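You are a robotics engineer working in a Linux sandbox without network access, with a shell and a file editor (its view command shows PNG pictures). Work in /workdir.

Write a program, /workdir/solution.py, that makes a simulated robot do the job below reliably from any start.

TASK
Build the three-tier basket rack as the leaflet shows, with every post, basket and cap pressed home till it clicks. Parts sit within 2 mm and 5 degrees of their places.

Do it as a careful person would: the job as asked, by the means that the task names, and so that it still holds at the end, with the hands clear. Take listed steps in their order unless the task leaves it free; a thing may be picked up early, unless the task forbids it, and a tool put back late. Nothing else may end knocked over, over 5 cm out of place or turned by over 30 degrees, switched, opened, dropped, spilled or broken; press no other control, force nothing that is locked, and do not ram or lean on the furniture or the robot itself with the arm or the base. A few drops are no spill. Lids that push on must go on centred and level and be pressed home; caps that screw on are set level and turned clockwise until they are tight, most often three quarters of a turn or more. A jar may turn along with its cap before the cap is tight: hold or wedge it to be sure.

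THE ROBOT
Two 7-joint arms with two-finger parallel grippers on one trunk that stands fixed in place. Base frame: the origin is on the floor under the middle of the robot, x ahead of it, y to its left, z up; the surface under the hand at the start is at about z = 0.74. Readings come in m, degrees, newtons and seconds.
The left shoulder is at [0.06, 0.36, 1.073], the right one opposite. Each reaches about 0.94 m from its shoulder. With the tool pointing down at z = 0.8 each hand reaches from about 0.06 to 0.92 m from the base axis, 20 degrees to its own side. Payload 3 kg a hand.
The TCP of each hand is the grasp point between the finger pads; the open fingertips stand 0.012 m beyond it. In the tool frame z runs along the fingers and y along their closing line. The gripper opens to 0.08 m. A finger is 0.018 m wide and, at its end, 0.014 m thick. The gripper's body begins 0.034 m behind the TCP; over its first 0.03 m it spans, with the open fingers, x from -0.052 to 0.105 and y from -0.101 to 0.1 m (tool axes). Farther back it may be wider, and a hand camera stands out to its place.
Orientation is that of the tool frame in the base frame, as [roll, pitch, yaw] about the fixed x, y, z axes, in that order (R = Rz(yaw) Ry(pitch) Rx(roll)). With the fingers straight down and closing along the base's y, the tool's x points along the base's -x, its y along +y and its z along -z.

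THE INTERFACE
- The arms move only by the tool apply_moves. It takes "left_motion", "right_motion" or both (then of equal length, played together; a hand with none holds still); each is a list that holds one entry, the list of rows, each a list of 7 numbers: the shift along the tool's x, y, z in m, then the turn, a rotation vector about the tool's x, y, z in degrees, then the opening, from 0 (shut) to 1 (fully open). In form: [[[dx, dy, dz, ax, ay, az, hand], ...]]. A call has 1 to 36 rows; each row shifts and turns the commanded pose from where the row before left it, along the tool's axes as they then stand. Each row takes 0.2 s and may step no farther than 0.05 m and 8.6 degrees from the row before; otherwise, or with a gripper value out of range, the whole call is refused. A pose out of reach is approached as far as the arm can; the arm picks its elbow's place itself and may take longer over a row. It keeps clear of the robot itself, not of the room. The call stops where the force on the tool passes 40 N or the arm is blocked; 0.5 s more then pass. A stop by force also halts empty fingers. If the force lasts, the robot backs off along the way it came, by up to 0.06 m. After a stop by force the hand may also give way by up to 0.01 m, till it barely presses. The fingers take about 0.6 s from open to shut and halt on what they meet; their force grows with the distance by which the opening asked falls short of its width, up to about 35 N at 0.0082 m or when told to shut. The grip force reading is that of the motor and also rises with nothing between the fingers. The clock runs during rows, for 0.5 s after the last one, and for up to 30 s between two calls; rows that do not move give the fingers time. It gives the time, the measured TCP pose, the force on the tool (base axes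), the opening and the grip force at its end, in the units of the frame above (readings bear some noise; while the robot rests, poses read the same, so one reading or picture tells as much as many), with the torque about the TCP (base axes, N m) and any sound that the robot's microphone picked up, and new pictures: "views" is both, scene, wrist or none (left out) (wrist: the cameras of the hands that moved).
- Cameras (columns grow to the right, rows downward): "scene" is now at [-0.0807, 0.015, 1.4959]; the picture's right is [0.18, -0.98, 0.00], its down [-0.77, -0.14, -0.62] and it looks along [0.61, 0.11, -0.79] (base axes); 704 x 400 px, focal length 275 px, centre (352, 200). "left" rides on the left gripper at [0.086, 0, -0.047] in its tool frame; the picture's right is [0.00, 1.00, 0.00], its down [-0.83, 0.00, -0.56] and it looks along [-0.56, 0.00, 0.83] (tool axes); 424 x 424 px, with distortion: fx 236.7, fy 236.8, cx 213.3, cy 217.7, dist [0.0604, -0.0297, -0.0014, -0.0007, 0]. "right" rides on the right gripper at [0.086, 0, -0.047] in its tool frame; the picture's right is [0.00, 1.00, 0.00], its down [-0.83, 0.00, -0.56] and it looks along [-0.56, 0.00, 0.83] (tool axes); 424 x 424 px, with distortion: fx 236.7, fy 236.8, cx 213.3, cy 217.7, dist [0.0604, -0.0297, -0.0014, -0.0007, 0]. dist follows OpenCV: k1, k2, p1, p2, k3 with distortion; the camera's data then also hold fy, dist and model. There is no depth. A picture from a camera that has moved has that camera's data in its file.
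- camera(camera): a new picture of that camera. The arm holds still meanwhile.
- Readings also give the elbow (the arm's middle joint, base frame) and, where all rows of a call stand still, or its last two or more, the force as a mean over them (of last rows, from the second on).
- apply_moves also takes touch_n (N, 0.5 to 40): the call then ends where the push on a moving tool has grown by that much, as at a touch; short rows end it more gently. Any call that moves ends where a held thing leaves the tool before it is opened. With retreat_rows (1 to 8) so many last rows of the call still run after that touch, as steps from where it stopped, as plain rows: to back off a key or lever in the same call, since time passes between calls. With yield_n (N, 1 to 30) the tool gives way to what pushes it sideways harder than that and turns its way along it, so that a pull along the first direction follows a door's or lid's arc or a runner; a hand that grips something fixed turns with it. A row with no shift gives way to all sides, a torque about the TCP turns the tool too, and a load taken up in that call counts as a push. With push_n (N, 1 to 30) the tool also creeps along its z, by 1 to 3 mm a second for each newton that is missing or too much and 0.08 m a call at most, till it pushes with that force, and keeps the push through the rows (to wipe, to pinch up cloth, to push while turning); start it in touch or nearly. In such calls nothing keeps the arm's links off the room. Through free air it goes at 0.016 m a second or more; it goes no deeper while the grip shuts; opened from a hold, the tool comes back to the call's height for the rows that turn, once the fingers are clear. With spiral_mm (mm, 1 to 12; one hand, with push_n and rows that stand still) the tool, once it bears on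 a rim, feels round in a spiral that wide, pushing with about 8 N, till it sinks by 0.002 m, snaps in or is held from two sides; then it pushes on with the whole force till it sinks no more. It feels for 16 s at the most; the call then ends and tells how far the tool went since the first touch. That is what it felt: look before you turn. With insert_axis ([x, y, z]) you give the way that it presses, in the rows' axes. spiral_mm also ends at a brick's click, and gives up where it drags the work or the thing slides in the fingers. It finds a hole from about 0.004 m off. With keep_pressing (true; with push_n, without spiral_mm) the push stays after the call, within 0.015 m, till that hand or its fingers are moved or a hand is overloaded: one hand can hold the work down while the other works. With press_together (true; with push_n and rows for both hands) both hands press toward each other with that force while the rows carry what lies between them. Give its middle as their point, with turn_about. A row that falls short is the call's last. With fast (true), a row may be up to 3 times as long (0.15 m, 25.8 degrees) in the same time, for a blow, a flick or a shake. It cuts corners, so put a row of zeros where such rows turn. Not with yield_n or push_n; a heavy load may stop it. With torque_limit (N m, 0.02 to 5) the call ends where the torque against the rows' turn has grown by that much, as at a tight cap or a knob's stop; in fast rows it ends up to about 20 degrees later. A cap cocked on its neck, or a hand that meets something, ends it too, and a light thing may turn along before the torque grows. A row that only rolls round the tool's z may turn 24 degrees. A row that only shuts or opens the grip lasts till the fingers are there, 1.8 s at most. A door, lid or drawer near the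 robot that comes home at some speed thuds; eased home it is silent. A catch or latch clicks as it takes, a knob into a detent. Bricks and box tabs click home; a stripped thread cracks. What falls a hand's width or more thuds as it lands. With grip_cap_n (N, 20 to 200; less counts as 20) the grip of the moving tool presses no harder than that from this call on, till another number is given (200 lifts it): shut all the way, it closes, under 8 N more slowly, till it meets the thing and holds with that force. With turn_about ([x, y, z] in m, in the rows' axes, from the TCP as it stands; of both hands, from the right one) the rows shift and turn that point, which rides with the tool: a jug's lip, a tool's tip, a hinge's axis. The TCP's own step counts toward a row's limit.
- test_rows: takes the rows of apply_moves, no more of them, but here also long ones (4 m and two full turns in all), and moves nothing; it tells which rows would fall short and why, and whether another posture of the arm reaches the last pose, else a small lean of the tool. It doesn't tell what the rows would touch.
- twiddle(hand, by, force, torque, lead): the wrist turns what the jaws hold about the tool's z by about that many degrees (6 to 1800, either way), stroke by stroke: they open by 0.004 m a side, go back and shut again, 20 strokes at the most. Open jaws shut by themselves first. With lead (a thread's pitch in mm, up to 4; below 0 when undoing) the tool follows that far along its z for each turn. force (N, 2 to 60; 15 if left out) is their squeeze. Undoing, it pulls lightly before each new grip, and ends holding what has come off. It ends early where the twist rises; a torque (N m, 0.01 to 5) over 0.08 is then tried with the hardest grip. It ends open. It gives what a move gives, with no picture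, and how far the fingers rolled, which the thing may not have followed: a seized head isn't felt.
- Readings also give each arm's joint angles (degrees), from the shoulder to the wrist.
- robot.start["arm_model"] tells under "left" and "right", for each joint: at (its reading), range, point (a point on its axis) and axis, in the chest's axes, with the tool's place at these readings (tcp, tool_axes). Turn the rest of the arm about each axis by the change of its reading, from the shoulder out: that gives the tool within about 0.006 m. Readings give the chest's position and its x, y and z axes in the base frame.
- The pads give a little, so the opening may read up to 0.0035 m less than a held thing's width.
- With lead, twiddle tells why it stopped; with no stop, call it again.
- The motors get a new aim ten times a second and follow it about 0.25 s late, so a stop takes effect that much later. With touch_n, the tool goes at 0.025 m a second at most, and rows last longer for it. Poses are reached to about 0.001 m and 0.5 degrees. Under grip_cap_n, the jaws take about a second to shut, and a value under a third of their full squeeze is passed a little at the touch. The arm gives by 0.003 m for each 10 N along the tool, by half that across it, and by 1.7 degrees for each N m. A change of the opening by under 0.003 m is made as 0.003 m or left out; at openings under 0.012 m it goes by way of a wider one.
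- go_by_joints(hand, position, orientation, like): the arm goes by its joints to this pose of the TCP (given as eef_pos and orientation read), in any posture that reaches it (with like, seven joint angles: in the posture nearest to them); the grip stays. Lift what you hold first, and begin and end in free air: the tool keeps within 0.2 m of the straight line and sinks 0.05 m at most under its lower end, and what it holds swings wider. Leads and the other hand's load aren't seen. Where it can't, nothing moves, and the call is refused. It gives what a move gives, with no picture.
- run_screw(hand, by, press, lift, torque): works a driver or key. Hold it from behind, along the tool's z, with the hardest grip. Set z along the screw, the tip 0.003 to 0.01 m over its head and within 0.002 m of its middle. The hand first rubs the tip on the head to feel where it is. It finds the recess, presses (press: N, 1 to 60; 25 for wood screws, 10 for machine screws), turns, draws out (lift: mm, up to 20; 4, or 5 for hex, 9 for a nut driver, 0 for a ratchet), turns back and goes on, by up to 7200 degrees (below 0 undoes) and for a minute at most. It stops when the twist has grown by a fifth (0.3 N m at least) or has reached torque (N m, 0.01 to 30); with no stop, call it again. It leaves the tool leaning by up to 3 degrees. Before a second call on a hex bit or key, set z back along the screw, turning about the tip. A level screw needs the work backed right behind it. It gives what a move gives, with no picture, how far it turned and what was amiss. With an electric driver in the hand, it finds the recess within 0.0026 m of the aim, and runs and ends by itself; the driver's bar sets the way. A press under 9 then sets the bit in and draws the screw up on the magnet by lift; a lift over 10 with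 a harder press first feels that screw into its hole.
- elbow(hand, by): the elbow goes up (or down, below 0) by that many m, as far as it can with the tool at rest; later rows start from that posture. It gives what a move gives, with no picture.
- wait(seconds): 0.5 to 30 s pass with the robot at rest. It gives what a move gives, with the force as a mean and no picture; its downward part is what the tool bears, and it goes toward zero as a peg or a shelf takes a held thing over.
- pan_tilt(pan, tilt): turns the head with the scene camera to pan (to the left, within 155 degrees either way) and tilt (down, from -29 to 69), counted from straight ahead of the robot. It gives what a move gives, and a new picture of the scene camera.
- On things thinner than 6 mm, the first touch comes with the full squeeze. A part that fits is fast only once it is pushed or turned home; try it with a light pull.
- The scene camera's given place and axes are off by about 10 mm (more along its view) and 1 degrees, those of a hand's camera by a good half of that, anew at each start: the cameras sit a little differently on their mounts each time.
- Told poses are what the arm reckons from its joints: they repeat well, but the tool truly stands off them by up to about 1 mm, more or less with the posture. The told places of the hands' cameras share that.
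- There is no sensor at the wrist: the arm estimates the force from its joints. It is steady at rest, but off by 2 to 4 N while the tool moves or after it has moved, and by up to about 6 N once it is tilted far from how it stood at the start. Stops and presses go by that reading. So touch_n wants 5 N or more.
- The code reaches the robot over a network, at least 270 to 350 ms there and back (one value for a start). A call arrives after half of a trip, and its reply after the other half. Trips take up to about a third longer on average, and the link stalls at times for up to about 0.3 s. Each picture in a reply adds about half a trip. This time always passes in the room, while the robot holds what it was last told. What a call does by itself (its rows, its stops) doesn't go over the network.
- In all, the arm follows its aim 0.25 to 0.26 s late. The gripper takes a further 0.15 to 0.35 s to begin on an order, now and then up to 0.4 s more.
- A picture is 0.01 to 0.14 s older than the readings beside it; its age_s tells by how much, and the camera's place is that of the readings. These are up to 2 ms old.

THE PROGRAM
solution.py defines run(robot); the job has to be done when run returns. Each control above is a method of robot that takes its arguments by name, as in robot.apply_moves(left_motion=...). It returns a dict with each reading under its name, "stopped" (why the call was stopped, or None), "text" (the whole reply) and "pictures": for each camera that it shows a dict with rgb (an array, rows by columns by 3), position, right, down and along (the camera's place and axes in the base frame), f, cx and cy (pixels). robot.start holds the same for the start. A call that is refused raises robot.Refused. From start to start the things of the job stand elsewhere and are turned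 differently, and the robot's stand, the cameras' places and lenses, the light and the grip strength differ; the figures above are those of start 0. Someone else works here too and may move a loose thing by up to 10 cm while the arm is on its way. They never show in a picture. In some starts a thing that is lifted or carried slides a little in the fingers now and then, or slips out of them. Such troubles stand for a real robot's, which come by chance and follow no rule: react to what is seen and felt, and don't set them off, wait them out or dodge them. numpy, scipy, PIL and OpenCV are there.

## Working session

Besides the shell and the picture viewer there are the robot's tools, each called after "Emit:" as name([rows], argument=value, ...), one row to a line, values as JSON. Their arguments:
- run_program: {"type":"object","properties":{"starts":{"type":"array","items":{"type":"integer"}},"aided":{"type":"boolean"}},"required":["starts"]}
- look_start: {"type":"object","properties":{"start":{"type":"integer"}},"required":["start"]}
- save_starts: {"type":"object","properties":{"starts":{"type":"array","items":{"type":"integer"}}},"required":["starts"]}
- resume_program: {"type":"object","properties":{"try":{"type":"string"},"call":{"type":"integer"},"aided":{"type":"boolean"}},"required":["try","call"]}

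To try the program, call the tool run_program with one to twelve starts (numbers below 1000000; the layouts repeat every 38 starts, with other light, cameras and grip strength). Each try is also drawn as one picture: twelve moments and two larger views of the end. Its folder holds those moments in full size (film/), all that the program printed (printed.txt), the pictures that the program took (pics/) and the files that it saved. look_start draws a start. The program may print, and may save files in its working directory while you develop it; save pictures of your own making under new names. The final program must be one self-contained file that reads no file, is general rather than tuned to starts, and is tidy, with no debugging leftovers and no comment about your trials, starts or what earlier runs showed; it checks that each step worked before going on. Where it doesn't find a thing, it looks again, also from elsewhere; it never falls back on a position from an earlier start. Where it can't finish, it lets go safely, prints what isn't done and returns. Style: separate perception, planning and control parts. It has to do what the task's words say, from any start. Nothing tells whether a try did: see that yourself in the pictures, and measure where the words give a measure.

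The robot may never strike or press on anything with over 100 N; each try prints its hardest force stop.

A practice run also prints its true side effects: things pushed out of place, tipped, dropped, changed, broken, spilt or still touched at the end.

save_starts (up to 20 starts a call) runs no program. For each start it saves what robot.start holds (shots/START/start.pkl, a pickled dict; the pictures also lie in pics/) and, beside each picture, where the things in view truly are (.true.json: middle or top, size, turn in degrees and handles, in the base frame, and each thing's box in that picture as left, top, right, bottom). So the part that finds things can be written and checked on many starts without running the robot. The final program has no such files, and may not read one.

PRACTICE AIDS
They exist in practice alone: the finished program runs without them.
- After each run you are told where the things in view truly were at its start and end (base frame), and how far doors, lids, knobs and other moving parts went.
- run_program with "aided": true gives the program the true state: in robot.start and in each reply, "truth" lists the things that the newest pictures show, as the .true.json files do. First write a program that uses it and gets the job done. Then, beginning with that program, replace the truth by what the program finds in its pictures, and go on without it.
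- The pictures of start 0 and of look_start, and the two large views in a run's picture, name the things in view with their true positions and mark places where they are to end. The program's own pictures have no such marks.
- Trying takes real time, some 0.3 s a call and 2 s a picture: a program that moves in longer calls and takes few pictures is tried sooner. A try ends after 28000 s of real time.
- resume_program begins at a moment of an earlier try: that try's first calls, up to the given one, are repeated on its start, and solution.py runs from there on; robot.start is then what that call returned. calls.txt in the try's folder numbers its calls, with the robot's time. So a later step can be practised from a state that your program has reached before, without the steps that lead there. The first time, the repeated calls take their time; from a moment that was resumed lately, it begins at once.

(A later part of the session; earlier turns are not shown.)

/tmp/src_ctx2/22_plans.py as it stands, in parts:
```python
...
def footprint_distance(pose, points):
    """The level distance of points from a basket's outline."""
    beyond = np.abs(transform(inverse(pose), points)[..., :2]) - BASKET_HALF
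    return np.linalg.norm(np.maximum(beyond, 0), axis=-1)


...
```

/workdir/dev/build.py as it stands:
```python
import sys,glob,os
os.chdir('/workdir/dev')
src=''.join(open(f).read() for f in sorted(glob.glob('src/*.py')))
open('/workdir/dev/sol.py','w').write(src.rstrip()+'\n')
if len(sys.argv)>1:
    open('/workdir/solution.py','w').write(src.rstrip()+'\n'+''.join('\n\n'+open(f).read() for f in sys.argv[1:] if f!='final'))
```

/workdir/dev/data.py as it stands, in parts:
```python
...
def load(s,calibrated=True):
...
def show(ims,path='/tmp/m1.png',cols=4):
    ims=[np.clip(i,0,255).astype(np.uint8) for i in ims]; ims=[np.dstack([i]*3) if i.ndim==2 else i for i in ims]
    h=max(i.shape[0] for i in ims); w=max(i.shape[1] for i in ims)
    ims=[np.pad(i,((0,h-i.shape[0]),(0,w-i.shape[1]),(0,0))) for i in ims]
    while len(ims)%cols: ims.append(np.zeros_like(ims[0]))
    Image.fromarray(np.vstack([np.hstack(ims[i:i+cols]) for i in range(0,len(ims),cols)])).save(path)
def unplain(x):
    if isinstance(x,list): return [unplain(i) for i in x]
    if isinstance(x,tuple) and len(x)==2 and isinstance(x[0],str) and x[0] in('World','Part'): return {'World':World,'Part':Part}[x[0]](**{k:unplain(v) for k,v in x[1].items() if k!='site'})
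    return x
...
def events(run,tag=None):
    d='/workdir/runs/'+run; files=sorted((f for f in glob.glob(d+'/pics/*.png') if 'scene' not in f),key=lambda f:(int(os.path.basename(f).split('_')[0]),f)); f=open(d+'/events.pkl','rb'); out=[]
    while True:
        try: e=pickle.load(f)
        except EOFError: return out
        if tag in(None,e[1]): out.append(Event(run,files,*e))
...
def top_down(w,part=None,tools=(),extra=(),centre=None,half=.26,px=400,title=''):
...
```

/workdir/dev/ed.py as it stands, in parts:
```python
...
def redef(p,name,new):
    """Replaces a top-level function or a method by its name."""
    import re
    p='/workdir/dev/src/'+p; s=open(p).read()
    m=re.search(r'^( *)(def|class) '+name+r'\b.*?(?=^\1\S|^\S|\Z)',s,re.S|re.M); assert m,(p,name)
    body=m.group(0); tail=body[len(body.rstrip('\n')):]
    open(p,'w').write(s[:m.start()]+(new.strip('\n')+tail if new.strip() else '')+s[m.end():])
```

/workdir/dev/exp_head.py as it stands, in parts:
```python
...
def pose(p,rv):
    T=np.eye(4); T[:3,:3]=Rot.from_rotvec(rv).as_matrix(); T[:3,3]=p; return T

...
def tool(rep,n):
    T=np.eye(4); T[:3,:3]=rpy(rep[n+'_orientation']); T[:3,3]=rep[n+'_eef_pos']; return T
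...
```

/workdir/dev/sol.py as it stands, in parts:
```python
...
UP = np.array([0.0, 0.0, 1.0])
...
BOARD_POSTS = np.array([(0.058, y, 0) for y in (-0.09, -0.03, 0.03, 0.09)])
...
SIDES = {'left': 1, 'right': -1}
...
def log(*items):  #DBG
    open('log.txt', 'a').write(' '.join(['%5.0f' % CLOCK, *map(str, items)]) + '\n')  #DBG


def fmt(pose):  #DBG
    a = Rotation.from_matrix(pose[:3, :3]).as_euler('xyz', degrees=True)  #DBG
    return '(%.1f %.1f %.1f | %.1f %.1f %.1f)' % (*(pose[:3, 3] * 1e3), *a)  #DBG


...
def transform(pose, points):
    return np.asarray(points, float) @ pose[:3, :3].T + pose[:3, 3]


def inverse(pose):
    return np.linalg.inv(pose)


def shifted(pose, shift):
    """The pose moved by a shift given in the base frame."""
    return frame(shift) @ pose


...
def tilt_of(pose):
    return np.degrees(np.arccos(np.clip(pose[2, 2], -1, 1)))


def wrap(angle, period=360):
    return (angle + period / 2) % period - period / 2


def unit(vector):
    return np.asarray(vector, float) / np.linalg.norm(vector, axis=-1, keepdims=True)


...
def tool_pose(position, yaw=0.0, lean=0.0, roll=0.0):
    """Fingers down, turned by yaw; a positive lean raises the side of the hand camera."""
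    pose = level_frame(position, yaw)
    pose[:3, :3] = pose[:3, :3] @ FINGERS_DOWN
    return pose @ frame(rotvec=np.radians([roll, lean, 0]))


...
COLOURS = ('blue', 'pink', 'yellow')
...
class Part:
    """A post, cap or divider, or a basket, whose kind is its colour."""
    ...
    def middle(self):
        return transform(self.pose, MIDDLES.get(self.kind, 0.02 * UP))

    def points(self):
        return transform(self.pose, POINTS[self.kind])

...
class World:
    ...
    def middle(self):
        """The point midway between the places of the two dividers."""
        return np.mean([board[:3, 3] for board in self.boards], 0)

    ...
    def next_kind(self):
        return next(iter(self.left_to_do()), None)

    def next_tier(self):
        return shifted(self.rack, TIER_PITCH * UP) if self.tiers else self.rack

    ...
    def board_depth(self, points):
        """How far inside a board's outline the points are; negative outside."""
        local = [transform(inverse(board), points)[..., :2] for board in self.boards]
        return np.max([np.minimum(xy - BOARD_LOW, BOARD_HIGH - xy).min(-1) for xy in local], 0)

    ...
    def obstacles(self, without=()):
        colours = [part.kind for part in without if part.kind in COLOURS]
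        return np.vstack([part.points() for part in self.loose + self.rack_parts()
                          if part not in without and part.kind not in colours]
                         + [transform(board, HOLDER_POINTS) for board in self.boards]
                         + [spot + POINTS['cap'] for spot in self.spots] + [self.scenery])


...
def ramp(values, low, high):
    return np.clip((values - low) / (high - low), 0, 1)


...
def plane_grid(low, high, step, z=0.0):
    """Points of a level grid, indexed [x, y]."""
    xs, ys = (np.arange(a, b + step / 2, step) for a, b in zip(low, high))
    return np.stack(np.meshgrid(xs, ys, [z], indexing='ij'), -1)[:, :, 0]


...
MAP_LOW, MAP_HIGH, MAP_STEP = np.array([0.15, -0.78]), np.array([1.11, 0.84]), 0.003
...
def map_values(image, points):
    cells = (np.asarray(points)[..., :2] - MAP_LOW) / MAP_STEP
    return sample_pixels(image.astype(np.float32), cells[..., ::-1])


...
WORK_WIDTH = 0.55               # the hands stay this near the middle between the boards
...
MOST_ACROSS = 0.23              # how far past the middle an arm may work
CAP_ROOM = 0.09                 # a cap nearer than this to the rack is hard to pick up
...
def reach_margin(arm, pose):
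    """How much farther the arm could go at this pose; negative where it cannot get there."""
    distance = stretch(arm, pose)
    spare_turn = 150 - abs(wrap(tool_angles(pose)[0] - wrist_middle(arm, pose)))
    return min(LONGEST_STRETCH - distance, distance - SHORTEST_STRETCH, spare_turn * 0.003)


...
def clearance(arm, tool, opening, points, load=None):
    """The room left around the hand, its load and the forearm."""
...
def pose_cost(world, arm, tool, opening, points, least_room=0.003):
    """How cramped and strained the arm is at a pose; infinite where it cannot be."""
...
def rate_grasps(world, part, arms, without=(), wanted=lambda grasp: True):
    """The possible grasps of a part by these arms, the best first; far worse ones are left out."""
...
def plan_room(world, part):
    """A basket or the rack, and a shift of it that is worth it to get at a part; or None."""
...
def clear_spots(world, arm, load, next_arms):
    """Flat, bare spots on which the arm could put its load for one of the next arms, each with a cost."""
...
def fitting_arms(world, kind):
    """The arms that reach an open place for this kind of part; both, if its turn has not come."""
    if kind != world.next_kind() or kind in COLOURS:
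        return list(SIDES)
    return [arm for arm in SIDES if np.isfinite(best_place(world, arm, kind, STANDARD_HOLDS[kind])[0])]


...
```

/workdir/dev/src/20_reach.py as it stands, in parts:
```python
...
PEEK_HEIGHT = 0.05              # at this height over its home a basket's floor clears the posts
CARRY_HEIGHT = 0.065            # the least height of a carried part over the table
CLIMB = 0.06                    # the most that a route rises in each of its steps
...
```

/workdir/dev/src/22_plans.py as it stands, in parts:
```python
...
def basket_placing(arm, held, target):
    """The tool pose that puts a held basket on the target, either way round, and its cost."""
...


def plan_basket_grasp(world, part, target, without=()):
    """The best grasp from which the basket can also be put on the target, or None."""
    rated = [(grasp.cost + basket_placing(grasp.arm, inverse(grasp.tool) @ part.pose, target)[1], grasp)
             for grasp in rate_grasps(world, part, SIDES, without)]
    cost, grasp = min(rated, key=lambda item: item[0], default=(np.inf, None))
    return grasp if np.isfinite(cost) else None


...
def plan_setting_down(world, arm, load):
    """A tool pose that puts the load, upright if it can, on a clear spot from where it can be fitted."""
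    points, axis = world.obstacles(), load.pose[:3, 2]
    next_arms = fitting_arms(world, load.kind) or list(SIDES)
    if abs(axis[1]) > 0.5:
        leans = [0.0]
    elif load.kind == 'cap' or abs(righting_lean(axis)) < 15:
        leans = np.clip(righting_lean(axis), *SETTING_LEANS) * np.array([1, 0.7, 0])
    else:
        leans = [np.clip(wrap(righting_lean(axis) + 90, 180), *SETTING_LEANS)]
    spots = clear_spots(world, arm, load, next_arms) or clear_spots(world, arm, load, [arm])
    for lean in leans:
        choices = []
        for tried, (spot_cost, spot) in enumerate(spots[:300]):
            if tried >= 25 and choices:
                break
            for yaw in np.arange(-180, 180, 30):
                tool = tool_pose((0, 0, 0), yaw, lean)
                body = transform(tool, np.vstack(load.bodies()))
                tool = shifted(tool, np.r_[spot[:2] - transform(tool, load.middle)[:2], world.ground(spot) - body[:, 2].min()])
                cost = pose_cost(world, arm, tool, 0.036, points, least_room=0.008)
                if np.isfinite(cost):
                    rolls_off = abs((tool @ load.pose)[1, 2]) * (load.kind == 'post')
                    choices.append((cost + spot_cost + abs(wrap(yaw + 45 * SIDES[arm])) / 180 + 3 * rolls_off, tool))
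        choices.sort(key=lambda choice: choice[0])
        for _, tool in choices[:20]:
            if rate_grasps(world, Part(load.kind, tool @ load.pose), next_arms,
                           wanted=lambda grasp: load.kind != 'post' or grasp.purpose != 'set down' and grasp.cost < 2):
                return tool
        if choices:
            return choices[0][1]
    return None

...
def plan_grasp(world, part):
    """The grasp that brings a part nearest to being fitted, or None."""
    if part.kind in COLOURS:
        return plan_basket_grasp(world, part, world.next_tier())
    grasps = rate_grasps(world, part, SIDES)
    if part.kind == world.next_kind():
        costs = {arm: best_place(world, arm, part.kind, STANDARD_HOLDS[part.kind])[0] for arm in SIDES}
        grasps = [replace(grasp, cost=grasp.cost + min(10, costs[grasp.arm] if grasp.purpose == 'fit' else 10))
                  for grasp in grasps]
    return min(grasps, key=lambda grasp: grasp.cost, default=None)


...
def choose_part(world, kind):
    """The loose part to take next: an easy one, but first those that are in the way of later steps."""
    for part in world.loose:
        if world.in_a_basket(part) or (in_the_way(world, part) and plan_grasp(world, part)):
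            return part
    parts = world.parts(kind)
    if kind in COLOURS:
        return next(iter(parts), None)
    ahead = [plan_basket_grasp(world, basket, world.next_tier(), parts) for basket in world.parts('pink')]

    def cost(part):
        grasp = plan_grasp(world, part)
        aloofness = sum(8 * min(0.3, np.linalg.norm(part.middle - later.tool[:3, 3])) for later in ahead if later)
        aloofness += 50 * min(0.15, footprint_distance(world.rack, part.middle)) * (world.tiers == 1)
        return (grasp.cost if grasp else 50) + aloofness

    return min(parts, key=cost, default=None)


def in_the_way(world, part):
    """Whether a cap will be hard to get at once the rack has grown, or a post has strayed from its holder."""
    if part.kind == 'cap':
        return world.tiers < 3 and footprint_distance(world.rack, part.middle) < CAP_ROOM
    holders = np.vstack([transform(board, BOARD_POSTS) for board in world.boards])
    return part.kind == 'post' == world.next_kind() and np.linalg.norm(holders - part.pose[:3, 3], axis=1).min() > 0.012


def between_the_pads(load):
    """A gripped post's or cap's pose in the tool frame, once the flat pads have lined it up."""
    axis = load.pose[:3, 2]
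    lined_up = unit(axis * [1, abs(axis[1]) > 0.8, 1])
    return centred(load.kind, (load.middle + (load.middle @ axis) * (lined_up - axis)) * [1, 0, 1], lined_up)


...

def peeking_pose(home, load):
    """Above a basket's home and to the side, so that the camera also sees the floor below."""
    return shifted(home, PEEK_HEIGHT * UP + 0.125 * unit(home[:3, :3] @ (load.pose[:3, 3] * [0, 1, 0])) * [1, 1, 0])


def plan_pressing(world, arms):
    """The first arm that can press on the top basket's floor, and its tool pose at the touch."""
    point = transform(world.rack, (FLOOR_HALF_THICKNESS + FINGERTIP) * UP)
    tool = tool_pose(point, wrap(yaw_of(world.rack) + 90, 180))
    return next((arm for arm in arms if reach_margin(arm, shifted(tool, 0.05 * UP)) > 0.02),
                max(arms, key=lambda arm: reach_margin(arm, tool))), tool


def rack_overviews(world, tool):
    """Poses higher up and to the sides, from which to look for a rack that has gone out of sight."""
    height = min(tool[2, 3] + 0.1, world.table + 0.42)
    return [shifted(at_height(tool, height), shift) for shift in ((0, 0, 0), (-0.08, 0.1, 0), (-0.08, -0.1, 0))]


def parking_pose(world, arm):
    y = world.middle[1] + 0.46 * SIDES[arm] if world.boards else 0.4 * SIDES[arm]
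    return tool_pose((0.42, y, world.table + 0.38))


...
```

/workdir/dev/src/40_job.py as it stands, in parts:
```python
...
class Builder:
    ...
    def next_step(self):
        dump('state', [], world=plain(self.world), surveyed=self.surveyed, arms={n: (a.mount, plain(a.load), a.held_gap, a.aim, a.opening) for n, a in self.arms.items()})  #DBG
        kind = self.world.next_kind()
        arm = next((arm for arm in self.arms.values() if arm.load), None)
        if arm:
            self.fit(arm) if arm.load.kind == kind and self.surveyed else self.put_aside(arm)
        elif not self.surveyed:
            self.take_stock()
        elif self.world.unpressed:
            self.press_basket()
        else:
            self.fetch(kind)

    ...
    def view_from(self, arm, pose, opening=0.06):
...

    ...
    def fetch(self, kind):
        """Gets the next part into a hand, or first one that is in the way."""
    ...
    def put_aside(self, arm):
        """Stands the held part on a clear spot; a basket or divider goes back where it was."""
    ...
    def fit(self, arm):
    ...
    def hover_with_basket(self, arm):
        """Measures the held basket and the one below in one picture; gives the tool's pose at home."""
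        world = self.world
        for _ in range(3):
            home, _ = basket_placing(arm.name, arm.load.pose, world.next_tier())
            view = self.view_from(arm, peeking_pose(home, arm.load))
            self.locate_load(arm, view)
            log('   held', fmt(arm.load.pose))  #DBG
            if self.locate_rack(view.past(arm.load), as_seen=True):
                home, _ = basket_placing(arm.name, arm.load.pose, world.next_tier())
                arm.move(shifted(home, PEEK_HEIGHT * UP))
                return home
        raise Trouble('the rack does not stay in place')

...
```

```bash
cd /workdir/dev; cat > /tmp/t1.py <<'EOF'
from data import *
ev=[e for e in events('035_start2','state') if 520<e.clock<560]
for e in ev[:3]: print(e.clock, {n:(a[1] is not None) for n,a in e.arms.items()})
e=ev[0]; w=e.world
e2=[x for x in ev if any(a[1] for a in x.arms.values())][0]; w2=e2.world; load=unplain(e2.arms['left'][1]); print(fmt(load.pose))
print(fitting_arms(w2,'post'), len(clear_spots(w2,'left',load,['left'])), len(clear_spots(w2,'left',load,list(SIDES))))
print([ (p.kind,fmt(p.pose)) for p in w.loose])
part=[p for p in w.loose if p.kind=='post' and tilt_of(p.pose)>45][0]
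gs=rate_grasps(w,part,SIDES); print([(round(g.cost,1),g.purpose) for g in gs[:5]], plan_room(w,part))
show([top_down(w,part,[(gs[0].tool,gs[0].opening)],half=.3,px=600)],cols=1)
EOF
./py -W ignore /tmp/t1.py
```

```text
525.2 {'left': False, 'right': False}
542.8 {'left': True, 'right': False}
(-68.1 0.8 9.4 | -174.2 89.8 -174.2)
['left', 'right'] 0 0
[('pink', '(630.0 358.7 750.2 | -0.4 0.5 8.0)'), ('yellow', '(641.3 -249.1 753.4 | -0.1 -0.4 73.6)'), ('post', '(474.0 335.0 749.0 | 0.0 0.0 0.0)'), ('post', '(499.0 -272.0 749.0 | 0.0 0.0 0.0)'), ('post', '(494.0 -333.0 749.0 | 0.0 0.0 0.0)'), ('post', '(504.0 -212.0 749.0 | 0.0 0.0 0.0)'), ('divider', '(414.0 363.0 749.0 | 0.0 0.0 92.0)'), ('divider', '(444.0 -237.0 749.0 | 0.0 0.0 88.0)'), ('cap', '(435.5 275.2 749.8 | 0.4 -0.8 -0.0)'), ('cap', '(563.0 487.5 749.6 | -0.2 -0.4 0.0)'), ('cap', '(413.0 9.9 740.5 | 0.3 -0.6 -0.0)'), ('cap', '(453.9 -333.9 749.3 | -0.0 -0.4 0.0)'), ('post', '(507.6 404.0 758.0 | -89.8 1.0 69.8)')]
[(np.float64(9.2), 'set down'), (np.float64(9.5), 'set down'), (np.float64(10.0), 'set down'), (np.float64(12.0), 'set down'), (np.float64(12.2), 'set down')] None
```

View /tmp/m1.png

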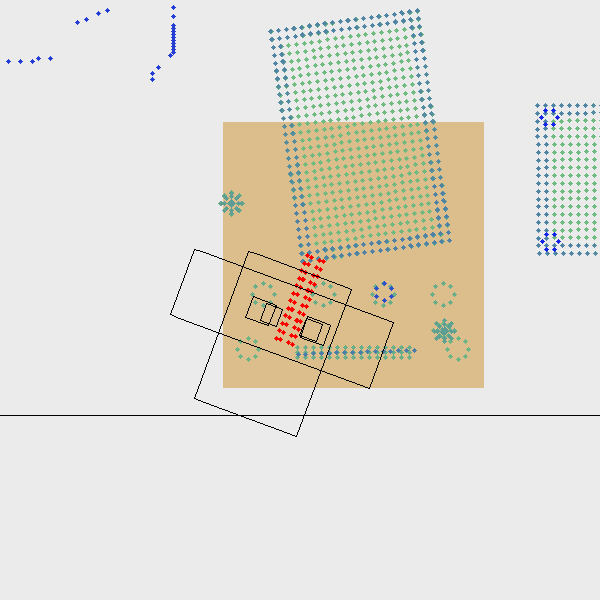

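```bash
cd /workdir/dev; cp -r src /tmp/src_ctx4; ./pe <<'EOF'
redef('22_plans.py','clear_spots','''def free_ground(world, kind):
    """A map of the distance to the nearest spot that is not flat and bare, or is too near the edge or the rack."""
    grid = plane_grid(MAP_LOW, MAP_HIGH, MAP_STEP, world.table)
    depth, x = world.board_depth(grid), grid[..., 0]
    off_rack = CAP_ROOM - 0.012 if kind == 'cap' and world.tiers < 3 else 0.025
    free = ((depth > 0.002) | (depth < -0.002) & world.bare) & (world.front_edge + 0.015 < x) & (x < world.back_edge) \\
        & (footprint_distance(world.rack, grid) > off_rack)
    cells = np.round((world.obstacles()[:, :2] - MAP_LOW) / MAP_STEP).astype(int)
    free[tuple(np.clip(cells, 0, np.array(free.shape) - 1).T)] = False
    return ndimage.distance_transform_edt(free) * MAP_STEP


def clear_spots(world, free, arm, next_arms):
    """Spots on which the arm could put its load for one of the next arms, each with a cost, the best first."""
    spots = plane_grid(MAP_LOW, MAP_HIGH, 0.015, world.table).reshape(-1, 3)
    spots = spots[map_values(free, spots) > 0.025]

    def margin(name, spot):
        aside = spot[1] - world.middle[1]
        return min(reach_margin(name, tool_pose(spot + 0.05 * UP)), WORK_WIDTH - 0.02 - abs(aside),
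                   MOST_ACROSS - 0.01 + SIDES[name] * aside)

    reach = np.array([min(margin(arm, spot), max(margin(other, spot) for other in next_arms)) for spot in spots])
    room = cKDTree(world.obstacles()[:, :2]).query(spots[:, :2])[0]
    costs = (3 * (1 - ramp(room, 0.03, 0.09)) + 3 * (1 - ramp(reach, 0, 0.1))
             + 2 * (1 - ramp(spots[:, 0] - world.front_edge, 0.045, 0.1))
             + 3 * (1 - ramp(footprint_distance(world.rack, spots), 0.05, 0.2))
             + 3 * np.linalg.norm((spots - world.rack[:3, 3])[:, :2], axis=1))
    return sorted(zip(costs[reach > 0], spots[reach > 0]), key=lambda item: item[0])
''')
sub('22_plans.py','''    points, axis = world.obstacles(), load.pose[:3, 2]
    next_arms''','''    points, free, axis = world.obstacles(), free_ground(world, load.kind), load.pose[:3, 2]
    next_arms''')
sub('22_plans.py','''clear_spots(world, arm, load, next_arms) or clear_spots(world, arm, load, [arm])''','''clear_spots(world, free, arm, next_arms) or clear_spots(world, free, arm, [arm])''')
sub('22_plans.py','''                cost = pose_cost(world, arm, tool, 0.036, points, least_room=0.008)
                if np.isfinite(cost):
                    rolls_off = abs((tool @ load.pose)[1, 2]) * (load.kind == 'post')
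                    choices.append((cost + spot_cost + abs(wrap(yaw + 45 * SIDES[arm])) / 180 + 3 * rolls_off, tool))
''','''                room = map_values(free, transform(tool, load.points())).min()
                cost = pose_cost(world, arm, tool, 0.036, points, least_room=0.008) if room > 0.008 else np.inf
                if np.isfinite(cost):
                    may_roll = (3 * abs((tool @ load.pose)[1, 2]) + 3 * (1 - ramp(room, 0.008, 0.03))) * (load.kind == 'post')
                    choices.append((cost + spot_cost + may_roll + abs(wrap(yaw + 45 * SIDES[arm])) / 180, tool))
''')
redef('22_plans.py','in_the_way','''def in_the_way(world, part):
    """Whether a cap, or a post that has strayed from its holder, will be hard to get at once the rack has grown."""
    to_rack = footprint_distance(world.rack, part.middle)
    if part.kind == 'cap':
        return world.tiers < 3 and to_rack < CAP_ROOM
    holders = np.vstack([transform(board, BOARD_POSTS) for board in world.boards])
    return part.kind == 'post' == world.next_kind() and to_rack < 0.16 \\
        and np.linalg.norm(holders - part.pose[:3, 3], axis=1).min() > 0.012


def ready_to_fit(world, load):
    """Whether it is a held part's turn, and it hangs upright under the hand."""
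    return load.kind == world.next_kind() and tilt_of(load.pose) > (135 if load.kind in COLOURS else 160)
''')
sub('40_job.py','''        kind = self.world.next_kind()
        arm = next((arm for arm in self.arms.values() if arm.load), None)
        if arm:
            self.fit(arm) if arm.load.kind == kind and self.surveyed else self.put_aside(arm)
        elif not self.surveyed:''','''        arm = next((arm for arm in self.arms.values() if arm.load), None)
        if arm and self.surveyed and ready_to_fit(self.world, arm.load):
            self.fit(arm)
        elif arm:
            self.put_aside(arm)
        elif not self.surveyed:''')
sub('40_job.py','self.fetch(kind)','self.fetch(self.world.next_kind())')
EOF
cat > /tmp/t1.py <<'EOF'
from data import *
ev=[e for e in events('035_start2','state') if 520<e.clock<560]
e2=[x for x in ev if any(a[1] for a in x.arms.values())][0]; w2=e2.world; load=unplain(e2.arms['left'][1]); print(fmt(load.pose))
t=time.time(); tool=plan_setting_down(w2,'left',load); print(time.time()-t, fmt(tool))
part=Part('post',tool@load.pose); g=plan_grasp(w2,part); print(g.cost,g.purpose,g.arm)
show([top_down(w2,part,[(tool,.036)],half=.45,px=600,centre=w2.rack[:3,3]), (free_ground(w2,'post')*3000)[::-1,::-1]],cols=2)
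EOF
./py -W ignore /tmp/t1.py; grep -n "tool_angles\|ready_to_fit\|put_aside" src/40_job.py | head -20; cat dry.py | head -70
```

```text
(-68.1 0.8 9.4 | -174.2 89.8 -174.2)
1.9719862937927246 (398.7 131.4 757.5 | -180.0 0.2 150.0)
12.83500052314406 hand over left
41:        if arm and self.surveyed and ready_to_fit(self.world, arm.load):
44:            self.put_aside(arm)
223:            self.put_aside(arm)
250:            log('   grasp', planned.arm, planned.purpose, round(planned.cost, 2), tool_angles(planned.tool).round(), round(reach_margin(planned.arm, planned.tool), 3))  #DBG
311:    def put_aside(self, arm):
318:        log('put aside', arm.name, fmt(tool @ arm.load.pose), tool_angles(tool).round())  #DBG
372:            return self.put_aside(arm)
384:        self.put_aside(arm)
465:            return self.put_aside(arm)
521:                    self.put_aside(arm)
"""Kinematic dry run of planning + control on the true layouts."""
from data import *
import re, sol, io, contextlib, traceback
from multiprocessing import Pool
class Fake:
    class Refused(Exception): pass
    def __init__(s):
        s.p={'left':tool_pose((.5,.265,1.04)),'right':tool_pose((.61,-.185,1.02))}; s.g={'left':.08,'right':.08}; s.t=0; s.w={'left':0,'right':0}
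        s.start=s.rep(); s.hook=None
    def rep(s):
        r={'stopped':None,'clock':s.t,'text':'','pictures':{}}
        for n in s.p:
            r[n+'_eef_pos']=s.p[n][:3,3].copy(); r[n+'_orientation']=Rotation.from_matrix(s.p[n][:3,:3]).as_euler('xyz',degrees=True); r[n+'_finger_gap']=max(s.g[n],s.w[n]); r[n+'_ft_force']=[0,0,0]; r[n+'_joint angles']=[0]*7; r[n+'_elbow']=SHOULDERS[n]+.3*UP
        return r
    def apply_moves(s,left_motion=None,right_motion=None,**k):
        n='left' if left_motion else 'right'; rows=(left_motion or right_motion)[0]; assert 1<=len(rows)<=36
        for r in rows:
            assert np.linalg.norm(r[:3])<=.05 and np.linalg.norm(r[3:6])<=8.6 and 0<=r[6]<=1,r
            s.p[n]=s.p[n]@frame(r[:3],np.radians(r[3:6])); s.g[n]=r[6]*.08; s.t+=.2; s.hook(n,k)
        s.t+=.9
        return s.rep()
class NoView:
    def past(s,l): return s
def true_world(s,rng):
    w=World(); T=truth(s); divs=[t for t in T if 'divider' in t['name']]
    w.boards=[level_frame((*t['centre'][:2],.749),wrap(t['yaw']+90,180)) for t in divs]
    mid=np.mean([b[:3,3] for b in w.boards],0); w.front_edge=mid[0]-.10
    w.scenery=block((mid[0]+.405,mid[1]-.15,.74),(mid[0]+.43,mid[1]+.2,1.0),.025)
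    g=plane_grid(MAP_LOW,MAP_HIGH,MAP_STEP); w.bare=(g[...,0]>w.front_edge)&(g[...,1]<mid[1]+.5)&(g[...,0]<mid[0]+.12)
    for t in T:
        n=t['name']; c=np.array(t['centre'])
        if 'divider' in n: w.loose.append(Part('divider',level_frame((*c[:2],.749),t['yaw'])))
        elif 'basket' in n: k=n.split()[-2]; w.loose.append(Part(k,level_frame((*c[:2],.751),t['yaw'])))
        elif 'post' in n: w.loose.append(Part('post',frame((*c[:2],.749))))
        elif 'cap' in n:
            a=rng.uniform(0,6.28); tl=np.radians(t['tilt']); w.loose.append(Part('cap',centred('cap',c,np.array([np.sin(tl)*np.cos(a),np.sin(tl)*np.sin(a),np.cos(tl)]))))
    while len(w.parts('cap'))<4:
        p=np.array([mid[0]+rng.uniform(-.08,.05),mid[1]+rng.uniform(-.45,0),0]); p[2]=w.ground(p)
        if np.linalg.norm(w.obstacles()[:,:2]-p[:2],axis=1).min()>.035: w.loose.append(Part('cap',frame(p)))
    return w
RIM=lambda L:sum(abs(float(x))<6 for x in re.findall(r'pick (?:blue|pink|yellow).*\n.*?(-?[0-9]+)\. *\]',L))
def one(s):
    os.makedirs(f'/tmp/dry/{s}',exist_ok=True); os.chdir(f'/tmp/dry/{s}'); open('log.txt','w')
    R=Fake(); B=Builder(R); B.world=true_world(s,np.random.default_rng(s)); B.surveyed=True; worst={'room':(1,''),'reach':(1,''),'arms':(1,'')}; cur=[None]
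    def hook(n,k):
        a=B.arms[n]; p=R.p[n]; where=f'{n} t={R.t:.0f} {B.world.next_kind()}'
        worst['reach']=min(worst['reach'],(round(float(reach_margin(n,p)),3),where))
        if p[2,3]<1.08 and 'touch_n' not in k:
            near=[q for q in B.world.loose if np.linalg.norm(q.middle-p[:3,3])<.03 or (q.kind in('post','divider') and np.linalg.norm(q.middle-p[:3,3])<.05) or (q.kind in COLOURS and footprint_distance(q.pose,p[:3,3])<.001)]
            pts=B.world.obstacles(near); worst['room']=min(worst['room'],(round(float(box_distance(hand_boxes(.03)[2:],p,pts)),3),where))
        o=R.p['left' if n=='right' else 'right']; worst['arms']=min(worst['arms'],(round(box_distance(hand_boxes(.03)[2:],p,transform(o,np.vstack([block(*b,.03) for b in hand_boxes(.03)[2:]]))),3),where))
    R.hook=hook
    for a in B.arms.values():
        a.look=lambda:NoView()
        def pd(depth,force,step=0,a=a):
            if force==TOUCH: a.feel(shifted(a.aim,-.022*UP),6)
            elif force==10: a.feel(shifted(a.aim,-.020*UP),6)
            else: a.clicks+=1
        a.push_down=pd
        def grip(part,width,a=a): R.w[a.name]=width; return Arm.grip(a,part,width)
        a.grip=grip
        def rel(a=a):
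            p=Arm.release(a); R.w[a.name]=0
            if p.kind=='cap' and tilt_of(p.pose)<35: p.pose=frame((*p.middle[:2],B.world.ground(p.middle)))
            return p
        a.release=rel
    def locate(part,views): part.inspected=True
    B.locate=locate; B.take_stock=lambda:setattr(B,"surveyed",True); B.locate_rack=lambda v,as_seen=False:True; B.between_ribs=lambda a,s:True; B.feel_for_socket=lambda a,h,m:Builder.feel_for_socket(B,a,h,m)+.005; B.locate_load=lambda a,v:None
    def survey(): B.surveyed=True
    B.survey=survey
```

View /tmp/m1.png

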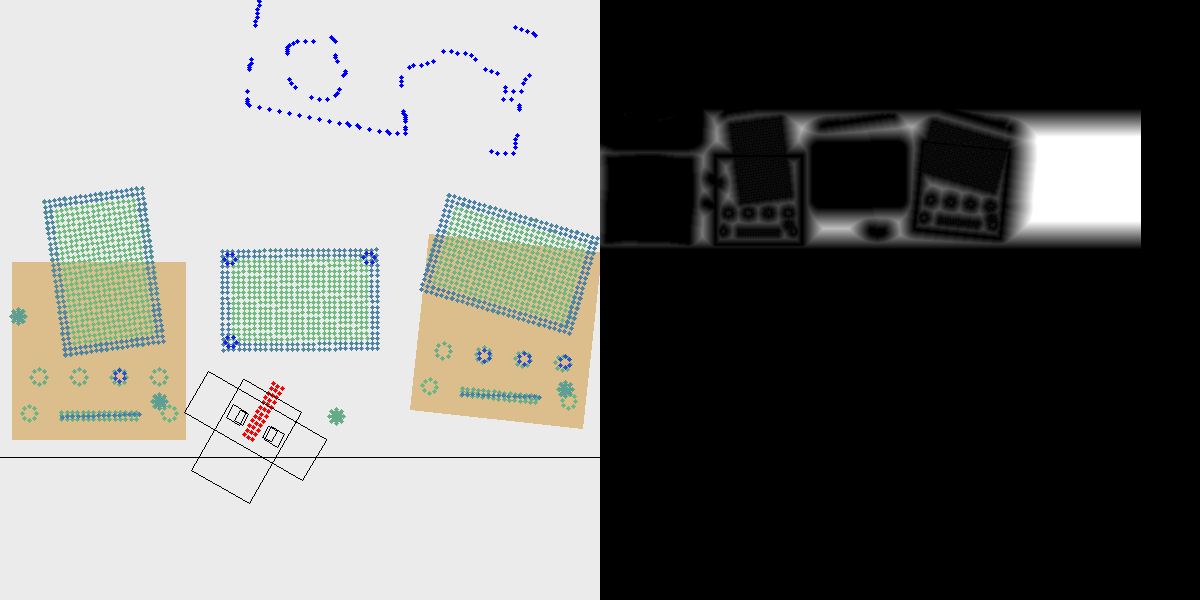

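```bash
cd /workdir/dev; ./pe <<'EOF'
redef('22_plans.py','plan_basket_grasp','''def peeking_pose(home, load):
    """Above a basket's home and to the side, so that the camera also sees the floor below."""
    return shifted(home, PEEK_HEIGHT * UP + PEEK_SHIFT * unit(home[:3, :3] @ (load.pose[:3, 3] * [0, 1, 0])) * [1, 1, 0])


def peeking_cost(world, arm, home, load):
    """How badly a basket hangs beside the rack: over the table's edge, out of reach or against something."""
    tool = peeking_pose(home, load)
    return (3 * (1 - ramp(transform(tool, load.middle)[0] - world.front_edge, 0.04, 0.11))
            + 100 * max(0.0, -reach_margin(arm, tool)) + 8 * (clearance(arm, tool, 0.02, world.scenery, load) < 0.005))


def plan_basket_grasp(world, part, without=()):
    """The best grasp from which the basket can also be put on the rack, or None."""
    def total_cost(grasp):
        load = Part(part.kind, inverse(grasp.tool) @ part.pose)
        home, cost = basket_placing(grasp.arm, load.pose, world.next_tier())
        return grasp.cost + cost + (peeking_cost(world, grasp.arm, home, load) if world.tiers else 0)

    cost, grasp = min(((total_cost(grasp), grasp) for grasp in rate_grasps(world, part, SIDES, without)),
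                      key=lambda item: item[0], default=(np.inf, None))
    return grasp if np.isfinite(cost) else None
''')
sub('22_plans.py','''def peeking_pose(home, load):
    """Above a basket's home and to the side, so that the camera also sees the floor below."""
    return shifted(home, PEEK_HEIGHT * UP + 0.125 * unit(home[:3, :3] @ (load.pose[:3, 3] * [0, 1, 0])) * [1, 1, 0])


''','')
sub('22_plans.py','plan_basket_grasp(world, part, world.next_tier())','plan_basket_grasp(world, part)')
sub('22_plans.py','plan_basket_grasp(world, basket, world.next_tier(), parts)','plan_basket_grasp(world, basket, parts)')
sub('20_reach.py','''CARRY_HEIGHT =''','''PEEK_SHIFT = 0.155              # and this far to the side, all of it does
CARRY_HEIGHT =''')
sub('40_job.py','''            view = self.view_from(arm, peeking_pose(home, arm.load))
''','''            view = self.view_from(arm, peeking_pose(home, arm.load))
            log('   peek', round(transform(arm.aim, arm.load.middle)[0] - world.front_edge, 3), round(reach_margin(arm.name, peeking_pose(home, arm.load)), 3), round(clearance(arm.name, arm.aim, .02, world.scenery, arm.load), 3), (transform(arm.aim, arm.load.middle) - world.rack[:3, 3]).round(3))  #DBG
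''')
EOF
tail -22 dry.py; time ./py -W ignore dry.py $(seq 0 37) | cut -c1-220 | tail -40; for i in $(seq 0 37); do echo -n "$i: "; grep peek /tmp/dry/$i/log.txt | sed 's/.*peek//' | tr '\n' ';'; echo; done
```

```text
            elif force==10: a.feel(shifted(a.aim,-.020*UP),6)
            else: a.clicks+=1
        a.push_down=pd
        def grip(part,width,a=a): R.w[a.name]=width; return Arm.grip(a,part,width)
        a.grip=grip
        def rel(a=a):
            p=Arm.release(a); R.w[a.name]=0
            if p.kind=='cap' and tilt_of(p.pose)<35: p.pose=frame((*p.middle[:2],B.world.ground(p.middle)))
            return p
        a.release=rel
    def locate(part,views): part.inspected=True
    B.locate=locate; B.take_stock=lambda:setattr(B,"surveyed",True); B.locate_rack=lambda v,as_seen=False:True; B.between_ribs=lambda a,s:True; B.feel_for_socket=lambda a,h,m:Builder.feel_for_socket(B,a,h,m)+.005; B.locate_load=lambda a,v:None
    def survey(): B.surveyed=True
    B.survey=survey
    f=io.StringIO(); t=time.time()
    with contextlib.redirect_stdout(f):
        try: B.build(); B.finish()
        except Exception: print(traceback.format_exc()[-700:])
    L=open('log.txt').read()
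    return f"{s} left {len(B.world.left_to_do())} sim {R.t:.0f} aside {L.count('put aside')} ho {L.count('hand over')} rim {RIM(L)} {' | '.join('%s %.3f %s'%(k,*v) for k,v in worst.items() if v[0]<(.029 if k=='arms' else .007))} {sorted(set(f.getvalue().splitlines()))[:3] if 'File' not in f.getvalue() else f.getvalue()}"
if __name__=='__main__':
    for r in Pool(2).imap(one,[int(a) for a in sys.argv[1:]] or range(38)): print(r,flush=True)
0 left 0 sim 607 aside 1 ho 2 rim 1 room 0.004 left t=168 pink | reach -0.071 left t=425 cap []
1 left 0 sim 560 aside 0 ho 0 rim 0 room -0.005 left t=177 pink | reach -0.008 left t=179 pink []
2 left 0 sim 553 aside 0 ho 0 rim 0  []
3 left 0 sim 571 aside 1 ho 0 rim 1  []
4 left 0 sim 677 aside 4 ho 0 rim 0 reach 0.004 right t=629 divider []
5 left 0 sim 577 aside 1 ho 0 rim 0  []
6 left 0 sim 632 aside 2 ho 2 rim 0 room 0.003 left t=416 cap | reach -0.071 left t=449 cap []
7 left 0 sim 626 aside 3 ho 0 rim 0 room 0.003 right t=43 post []
8 left 0 sim 585 aside 1 ho 0 rim 0 room 0.003 left t=171 pink | reach -0.001 left t=171 pink []
9 left 0 sim 576 aside 1 ho 0 rim 0 room 0.001 right t=309 yellow []
10 left 0 sim 552 aside 0 ho 0 rim 1 reach -0.007 left t=173 pink []
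11 left 0 sim 668 aside 5 ho 0 rim 0 room -0.005 left t=175 pink []
12 left 0 sim 584 aside 1 ho 0 rim 1 room 0.003 right t=401 cap []
13 left 0 sim 646 aside 2 ho 2 rim 0 room 0.005 right t=10 blue | reach -0.071 left t=462 cap []
14 left 0 sim 579 aside 1 ho 0 rim 2 reach 0.004 right t=305 yellow []
15 left 0 sim 571 aside 1 ho 0 rim 0  []
16 left 0 sim 584 aside 2 ho 0 rim 0 room 0.004 left t=428 cap []
17 left 0 sim 588 aside 1 ho 0 rim 2 reach 0.002 right t=306 yellow []
18 left 0 sim 553 aside 0 ho 0 rim 2  []
19 left 0 sim 655 aside 3 ho 2 rim 0 room 0.003 right t=171 pink | reach -0.071 left t=473 cap []
20 left 0 sim 613 aside 2 ho 0 rim 0  []
21 left 0 sim 559 aside 0 ho 0 rim 0 reach 0.004 left t=146 pink []
22 left 0 sim 555 aside 0 ho 0 rim 0 reach 0.005 right t=301 yellow []
23 left 0 sim 623 aside 2 ho 0 rim 0 room 0.003 left t=208 pink | reach -0.002 right t=369 yellow []
24 left 0 sim 551 aside 0 ho 0 rim 0 reach -0.005 left t=164 pink []
25 left 0 sim 698 aside 3 ho 4 rim 0 reach -0.071 left t=428 cap []
26 left 0 sim 579 aside 1 ho 0 rim 0  []
27 left 0 sim 614 aside 2 ho 0 rim 0  []
28 left 0 sim 558 aside 1 ho 0 rim 0  []
29 left 0 sim 579 aside 1 ho 0 rim 1 room 0.002 left t=435 cap []
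30 left 0 sim 588 aside 1 ho 0 rim 0 reach 0.006 right t=319 yellow []
31 left 0 sim 645 aside 3 ho 2 rim 1 reach -0.071 left t=462 cap []
32 left 0 sim 596 aside 2 ho 0 rim 0 room 0.005 left t=191 pink []
33 left 0 sim 582 aside 1 ho 0 rim 0 room 0.005 right t=35 blue []
34 left 0 sim 695 aside 3 ho 2 rim 1 reach -0.071 left t=20 blue []
35 left 0 sim 551 aside 0 ho 0 rim 0  []
36 left 0 sim 596 aside 2 ho 0 rim 0 room -0.002 left t=445 cap []
37 left 0 sim 681 aside 3 ho 2 rim 0 room 0.003 left t=11 blue | reach -0.071 left t=497 cap []
0:  0.148 0.18 0.03 [-0.152  0.     0.158]; 0.145 0.135 0.03 [-0.155  0.     0.158];
1:  0.163 0.133 0.03 [-0.152 -0.     0.158]; 0.163 0.132 0.03 [-0.152  0.     0.158];
2:  0.407 0.15 0.017 [0.152 0.    0.158]; 0.407 0.074 0.016 [ 0.152 -0.     0.158];
3:  0.133 0.202 0.03 [-0.152  0.     0.158]; 0.13 0.136 0.03 [-0.155 -0.     0.158];
4:  0.285 0.254 0.03 [ 0.152 -0.     0.158]; 0.285 0.22 0.03 [ 0.152 -0.     0.158];
5:  0.257 0.19 0.03 [0.152 0.    0.158]; 0.257 0.122 0.03 [ 0.152 -0.     0.158];
6:  0.407 0.044 0.017 [ 0.152 -0.     0.158]; 0.407 0.093 0.016 [0.152 0.    0.158];
7:  0.257 0.144 0.03 [ 0.152 -0.     0.158]; 0.257 0.051 0.03 [0.152 0.    0.158];
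8:  0.407 0.039 0.017 [0.152 0.    0.158]; 0.407 0.089 0.016 [ 0.152 -0.     0.158];
9:  0.407 0.035 0.017 [0.152 0.    0.158]; 0.407 0.023 0.016 [ 0.152 -0.     0.158];
10:  0.118 0.134 0.03 [-0.152  0.     0.158]; 0.425 0.006 0.006 [ 0.155 -0.     0.158];
11:  0.163 0.163 0.03 [-0.152  0.     0.158]; 0.163 0.155 0.03 [-0.152  0.     0.158];
12:  0.133 0.178 0.03 [-0.152 -0.     0.158]; 0.13 0.134 0.03 [-0.155  0.     0.158];
13:  0.257 0.209 0.03 [ 0.152 -0.     0.158]; 0.257 0.141 0.03 [ 0.152 -0.     0.158];
14:  0.145 0.151 0.03 [-0.155  0.     0.158]; 0.145 0.136 0.03 [-0.155  0.     0.158];
15:  0.302 0.153 0.03 [0.152 0.    0.158]; 0.302 0.08 0.03 [ 0.152 -0.     0.158];
16:  0.407 0.211 0.017 [ 0.152 -0.     0.158]; 0.407 0.079 0.016 [0.152 0.    0.158];
17:  0.13 0.158 0.03 [-0.155  0.     0.158]; 0.13 0.13 0.03 [-0.155  0.     0.158];
18:  0.145 0.161 0.03 [-0.155 -0.     0.158]; 0.145 0.142 0.03 [-0.155  0.     0.158];
19:  0.257 0.181 0.03 [0.152 0.    0.158]; 0.257 0.112 0.03 [ 0.152 -0.     0.158];
20:  0.257 0.12 0.03 [0.152 0.    0.158]; 0.257 0.101 0.03 [ 0.152 -0.     0.158];
21:  0.392 0.142 0.03 [ 0.152 -0.     0.158]; 0.392 0.088 0.03 [ 0.152 -0.     0.158];
22:  0.392 0.051 0.03 [0.152 0.    0.158]; 0.392 0.013 0.03 [ 0.152 -0.     0.158];
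23:  0.257 0.086 0.03 [0.152 0.    0.158]; 0.257 0.002 0.03 [0.152 0.    0.158];
24:  0.133 0.128 0.03 [-0.152 -0.     0.158]; 0.133 0.179 0.03 [-0.152 -0.     0.158];
25:  0.257 0.173 0.03 [0.152 0.    0.158]; 0.257 0.104 0.03 [ 0.152 -0.     0.158];
26:  0.362 0.081 0.03 [ 0.152 -0.     0.158]; 0.362 0.064 0.03 [ 0.152 -0.     0.158];
27:  0.257 0.187 0.03 [0.152 0.    0.158]; 0.257 0.127 0.03 [0.152 0.    0.158];
28:  0.392 0.105 0.03 [ 0.152 -0.     0.158]; 0.392 0.051 0.03 [0.152 0.    0.158];
29:  0.145 0.143 0.03 [-0.155 -0.     0.158]; 0.148 0.17 0.03 [-0.152  0.     0.158];
30:  0.257 0.061 0.03 [0.152 0.    0.158]; 0.257 0.058 0.03 [ 0.152 -0.     0.158];
31:  0.395 0.005 0.03 [ 0.155 -0.     0.158]; 0.392 0.02 0.03 [0.152 0.    0.158];
32:  0.257 0.168 0.03 [ 0.152 -0.     0.158]; 0.257 0.121 0.03 [0.152 0.    0.158];
33:  0.347 0.118 0.03 [ 0.152 -0.     0.158]; 0.347 0.122 0.03 [ 0.152 -0.     0.158];
34:  0.257 0.085 0.03 [0.152 0.    0.158]; 0.257 0.027 0.03 [ 0.152 -0.     0.158];
35:  0.392 0.125 0.03 [0.152 0.    0.158]; 0.392 0.037 0.03 [ 0.152 -0.     0.158];
36:  0.272 0.182 0.03 [0.152 0.    0.158]; 0.272 0.175 0.03 [0.152 0.    0.158];
37:  0.257 0.065 0.03 [0.152 0.    0.158]; 0.257 0.063 0.03 [ 0.152 -0.     0.158];
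real	5m39.136s
user	10m22.781s
sys	0m1.363s
```

```bash
cd /workdir/dev; awk '$1>=150 && $1<=200' /tmp/dry/1/log.txt | cut -c1-150; echo; awk '$1>=160 && $1<=185' /tmp/dry/11/log.txt | cut -c1-150; echo;  awk '$1>=430 && $1<=460' /tmp/dry/36/log.txt | cut -c1-150
```

```text
  158    grip pink 0.014 [0, 0, 0]
  159 fit pink left
  167    peek 0.163 0.133 0.03 [-0.152 -0.     0.158]
  167    held (-0.0 -59.7 43.8 | 168.0 0.0 0.0)
  175    poke (0.0 0.0 -4.0 | -0.0 0.0 -0.0) [0, 0, 0]
  186    press 24 (646.0 -3.0 867.5 | 180.0 0.0 -180.0) 0.0
  187 pick post (484.0 388.0 749.0 | 0.0 0.0 0.0)
  187    grasp left fit -0.06 [0. 0. 0.] 0.154
  198    grip post 0.0162 [0, 0, 0]
  199 fit post left

  160 fit pink left
  165    peek 0.163 0.163 0.03 [-0.152  0.     0.158]
  165    held (-0.0 -59.7 43.8 | 168.0 -0.0 -0.0)
  173    poke (0.0 -0.0 -4.0 | -0.0 0.0 -0.0) [0, 0, 0]
  183    press 24 (606.0 -8.0 867.5 | -180.0 0.0 180.0) 0.0
  185 pick post (459.0 317.0 749.0 | 0.0 0.0 0.0)
  185    grasp left fit 0.44 [-45.   0.   0.] 0.131

  443    grip cap 0.0205 [0, 0, 0]
  444 put aside left (660.0 300.0 749.0 | 0.0 0.0 -60.0) [-60. -18.   0.]
  453    down at (-0.0 0.0 0.0 | -0.0 0.0 -0.0)
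  457 pick cap (660.0 300.0 749.0 | 0.0 0.0 0.0)
  457    grasp left fit 0.06 [0. 0. 0.] 0.182
```

```bash
cd /workdir/dev; python3 build.py final; tail -5 /workdir/solution.py
```

```text
    except robot.Refused as refusal:
        print(f'The robot refused a call: {refusal}')
    builder.finish()
    left_to_do = builder.world.left_to_do()
    print('Not done: ' + ', '.join(left_to_do) + '.' if left_to_do else 'The rack is built.')
```

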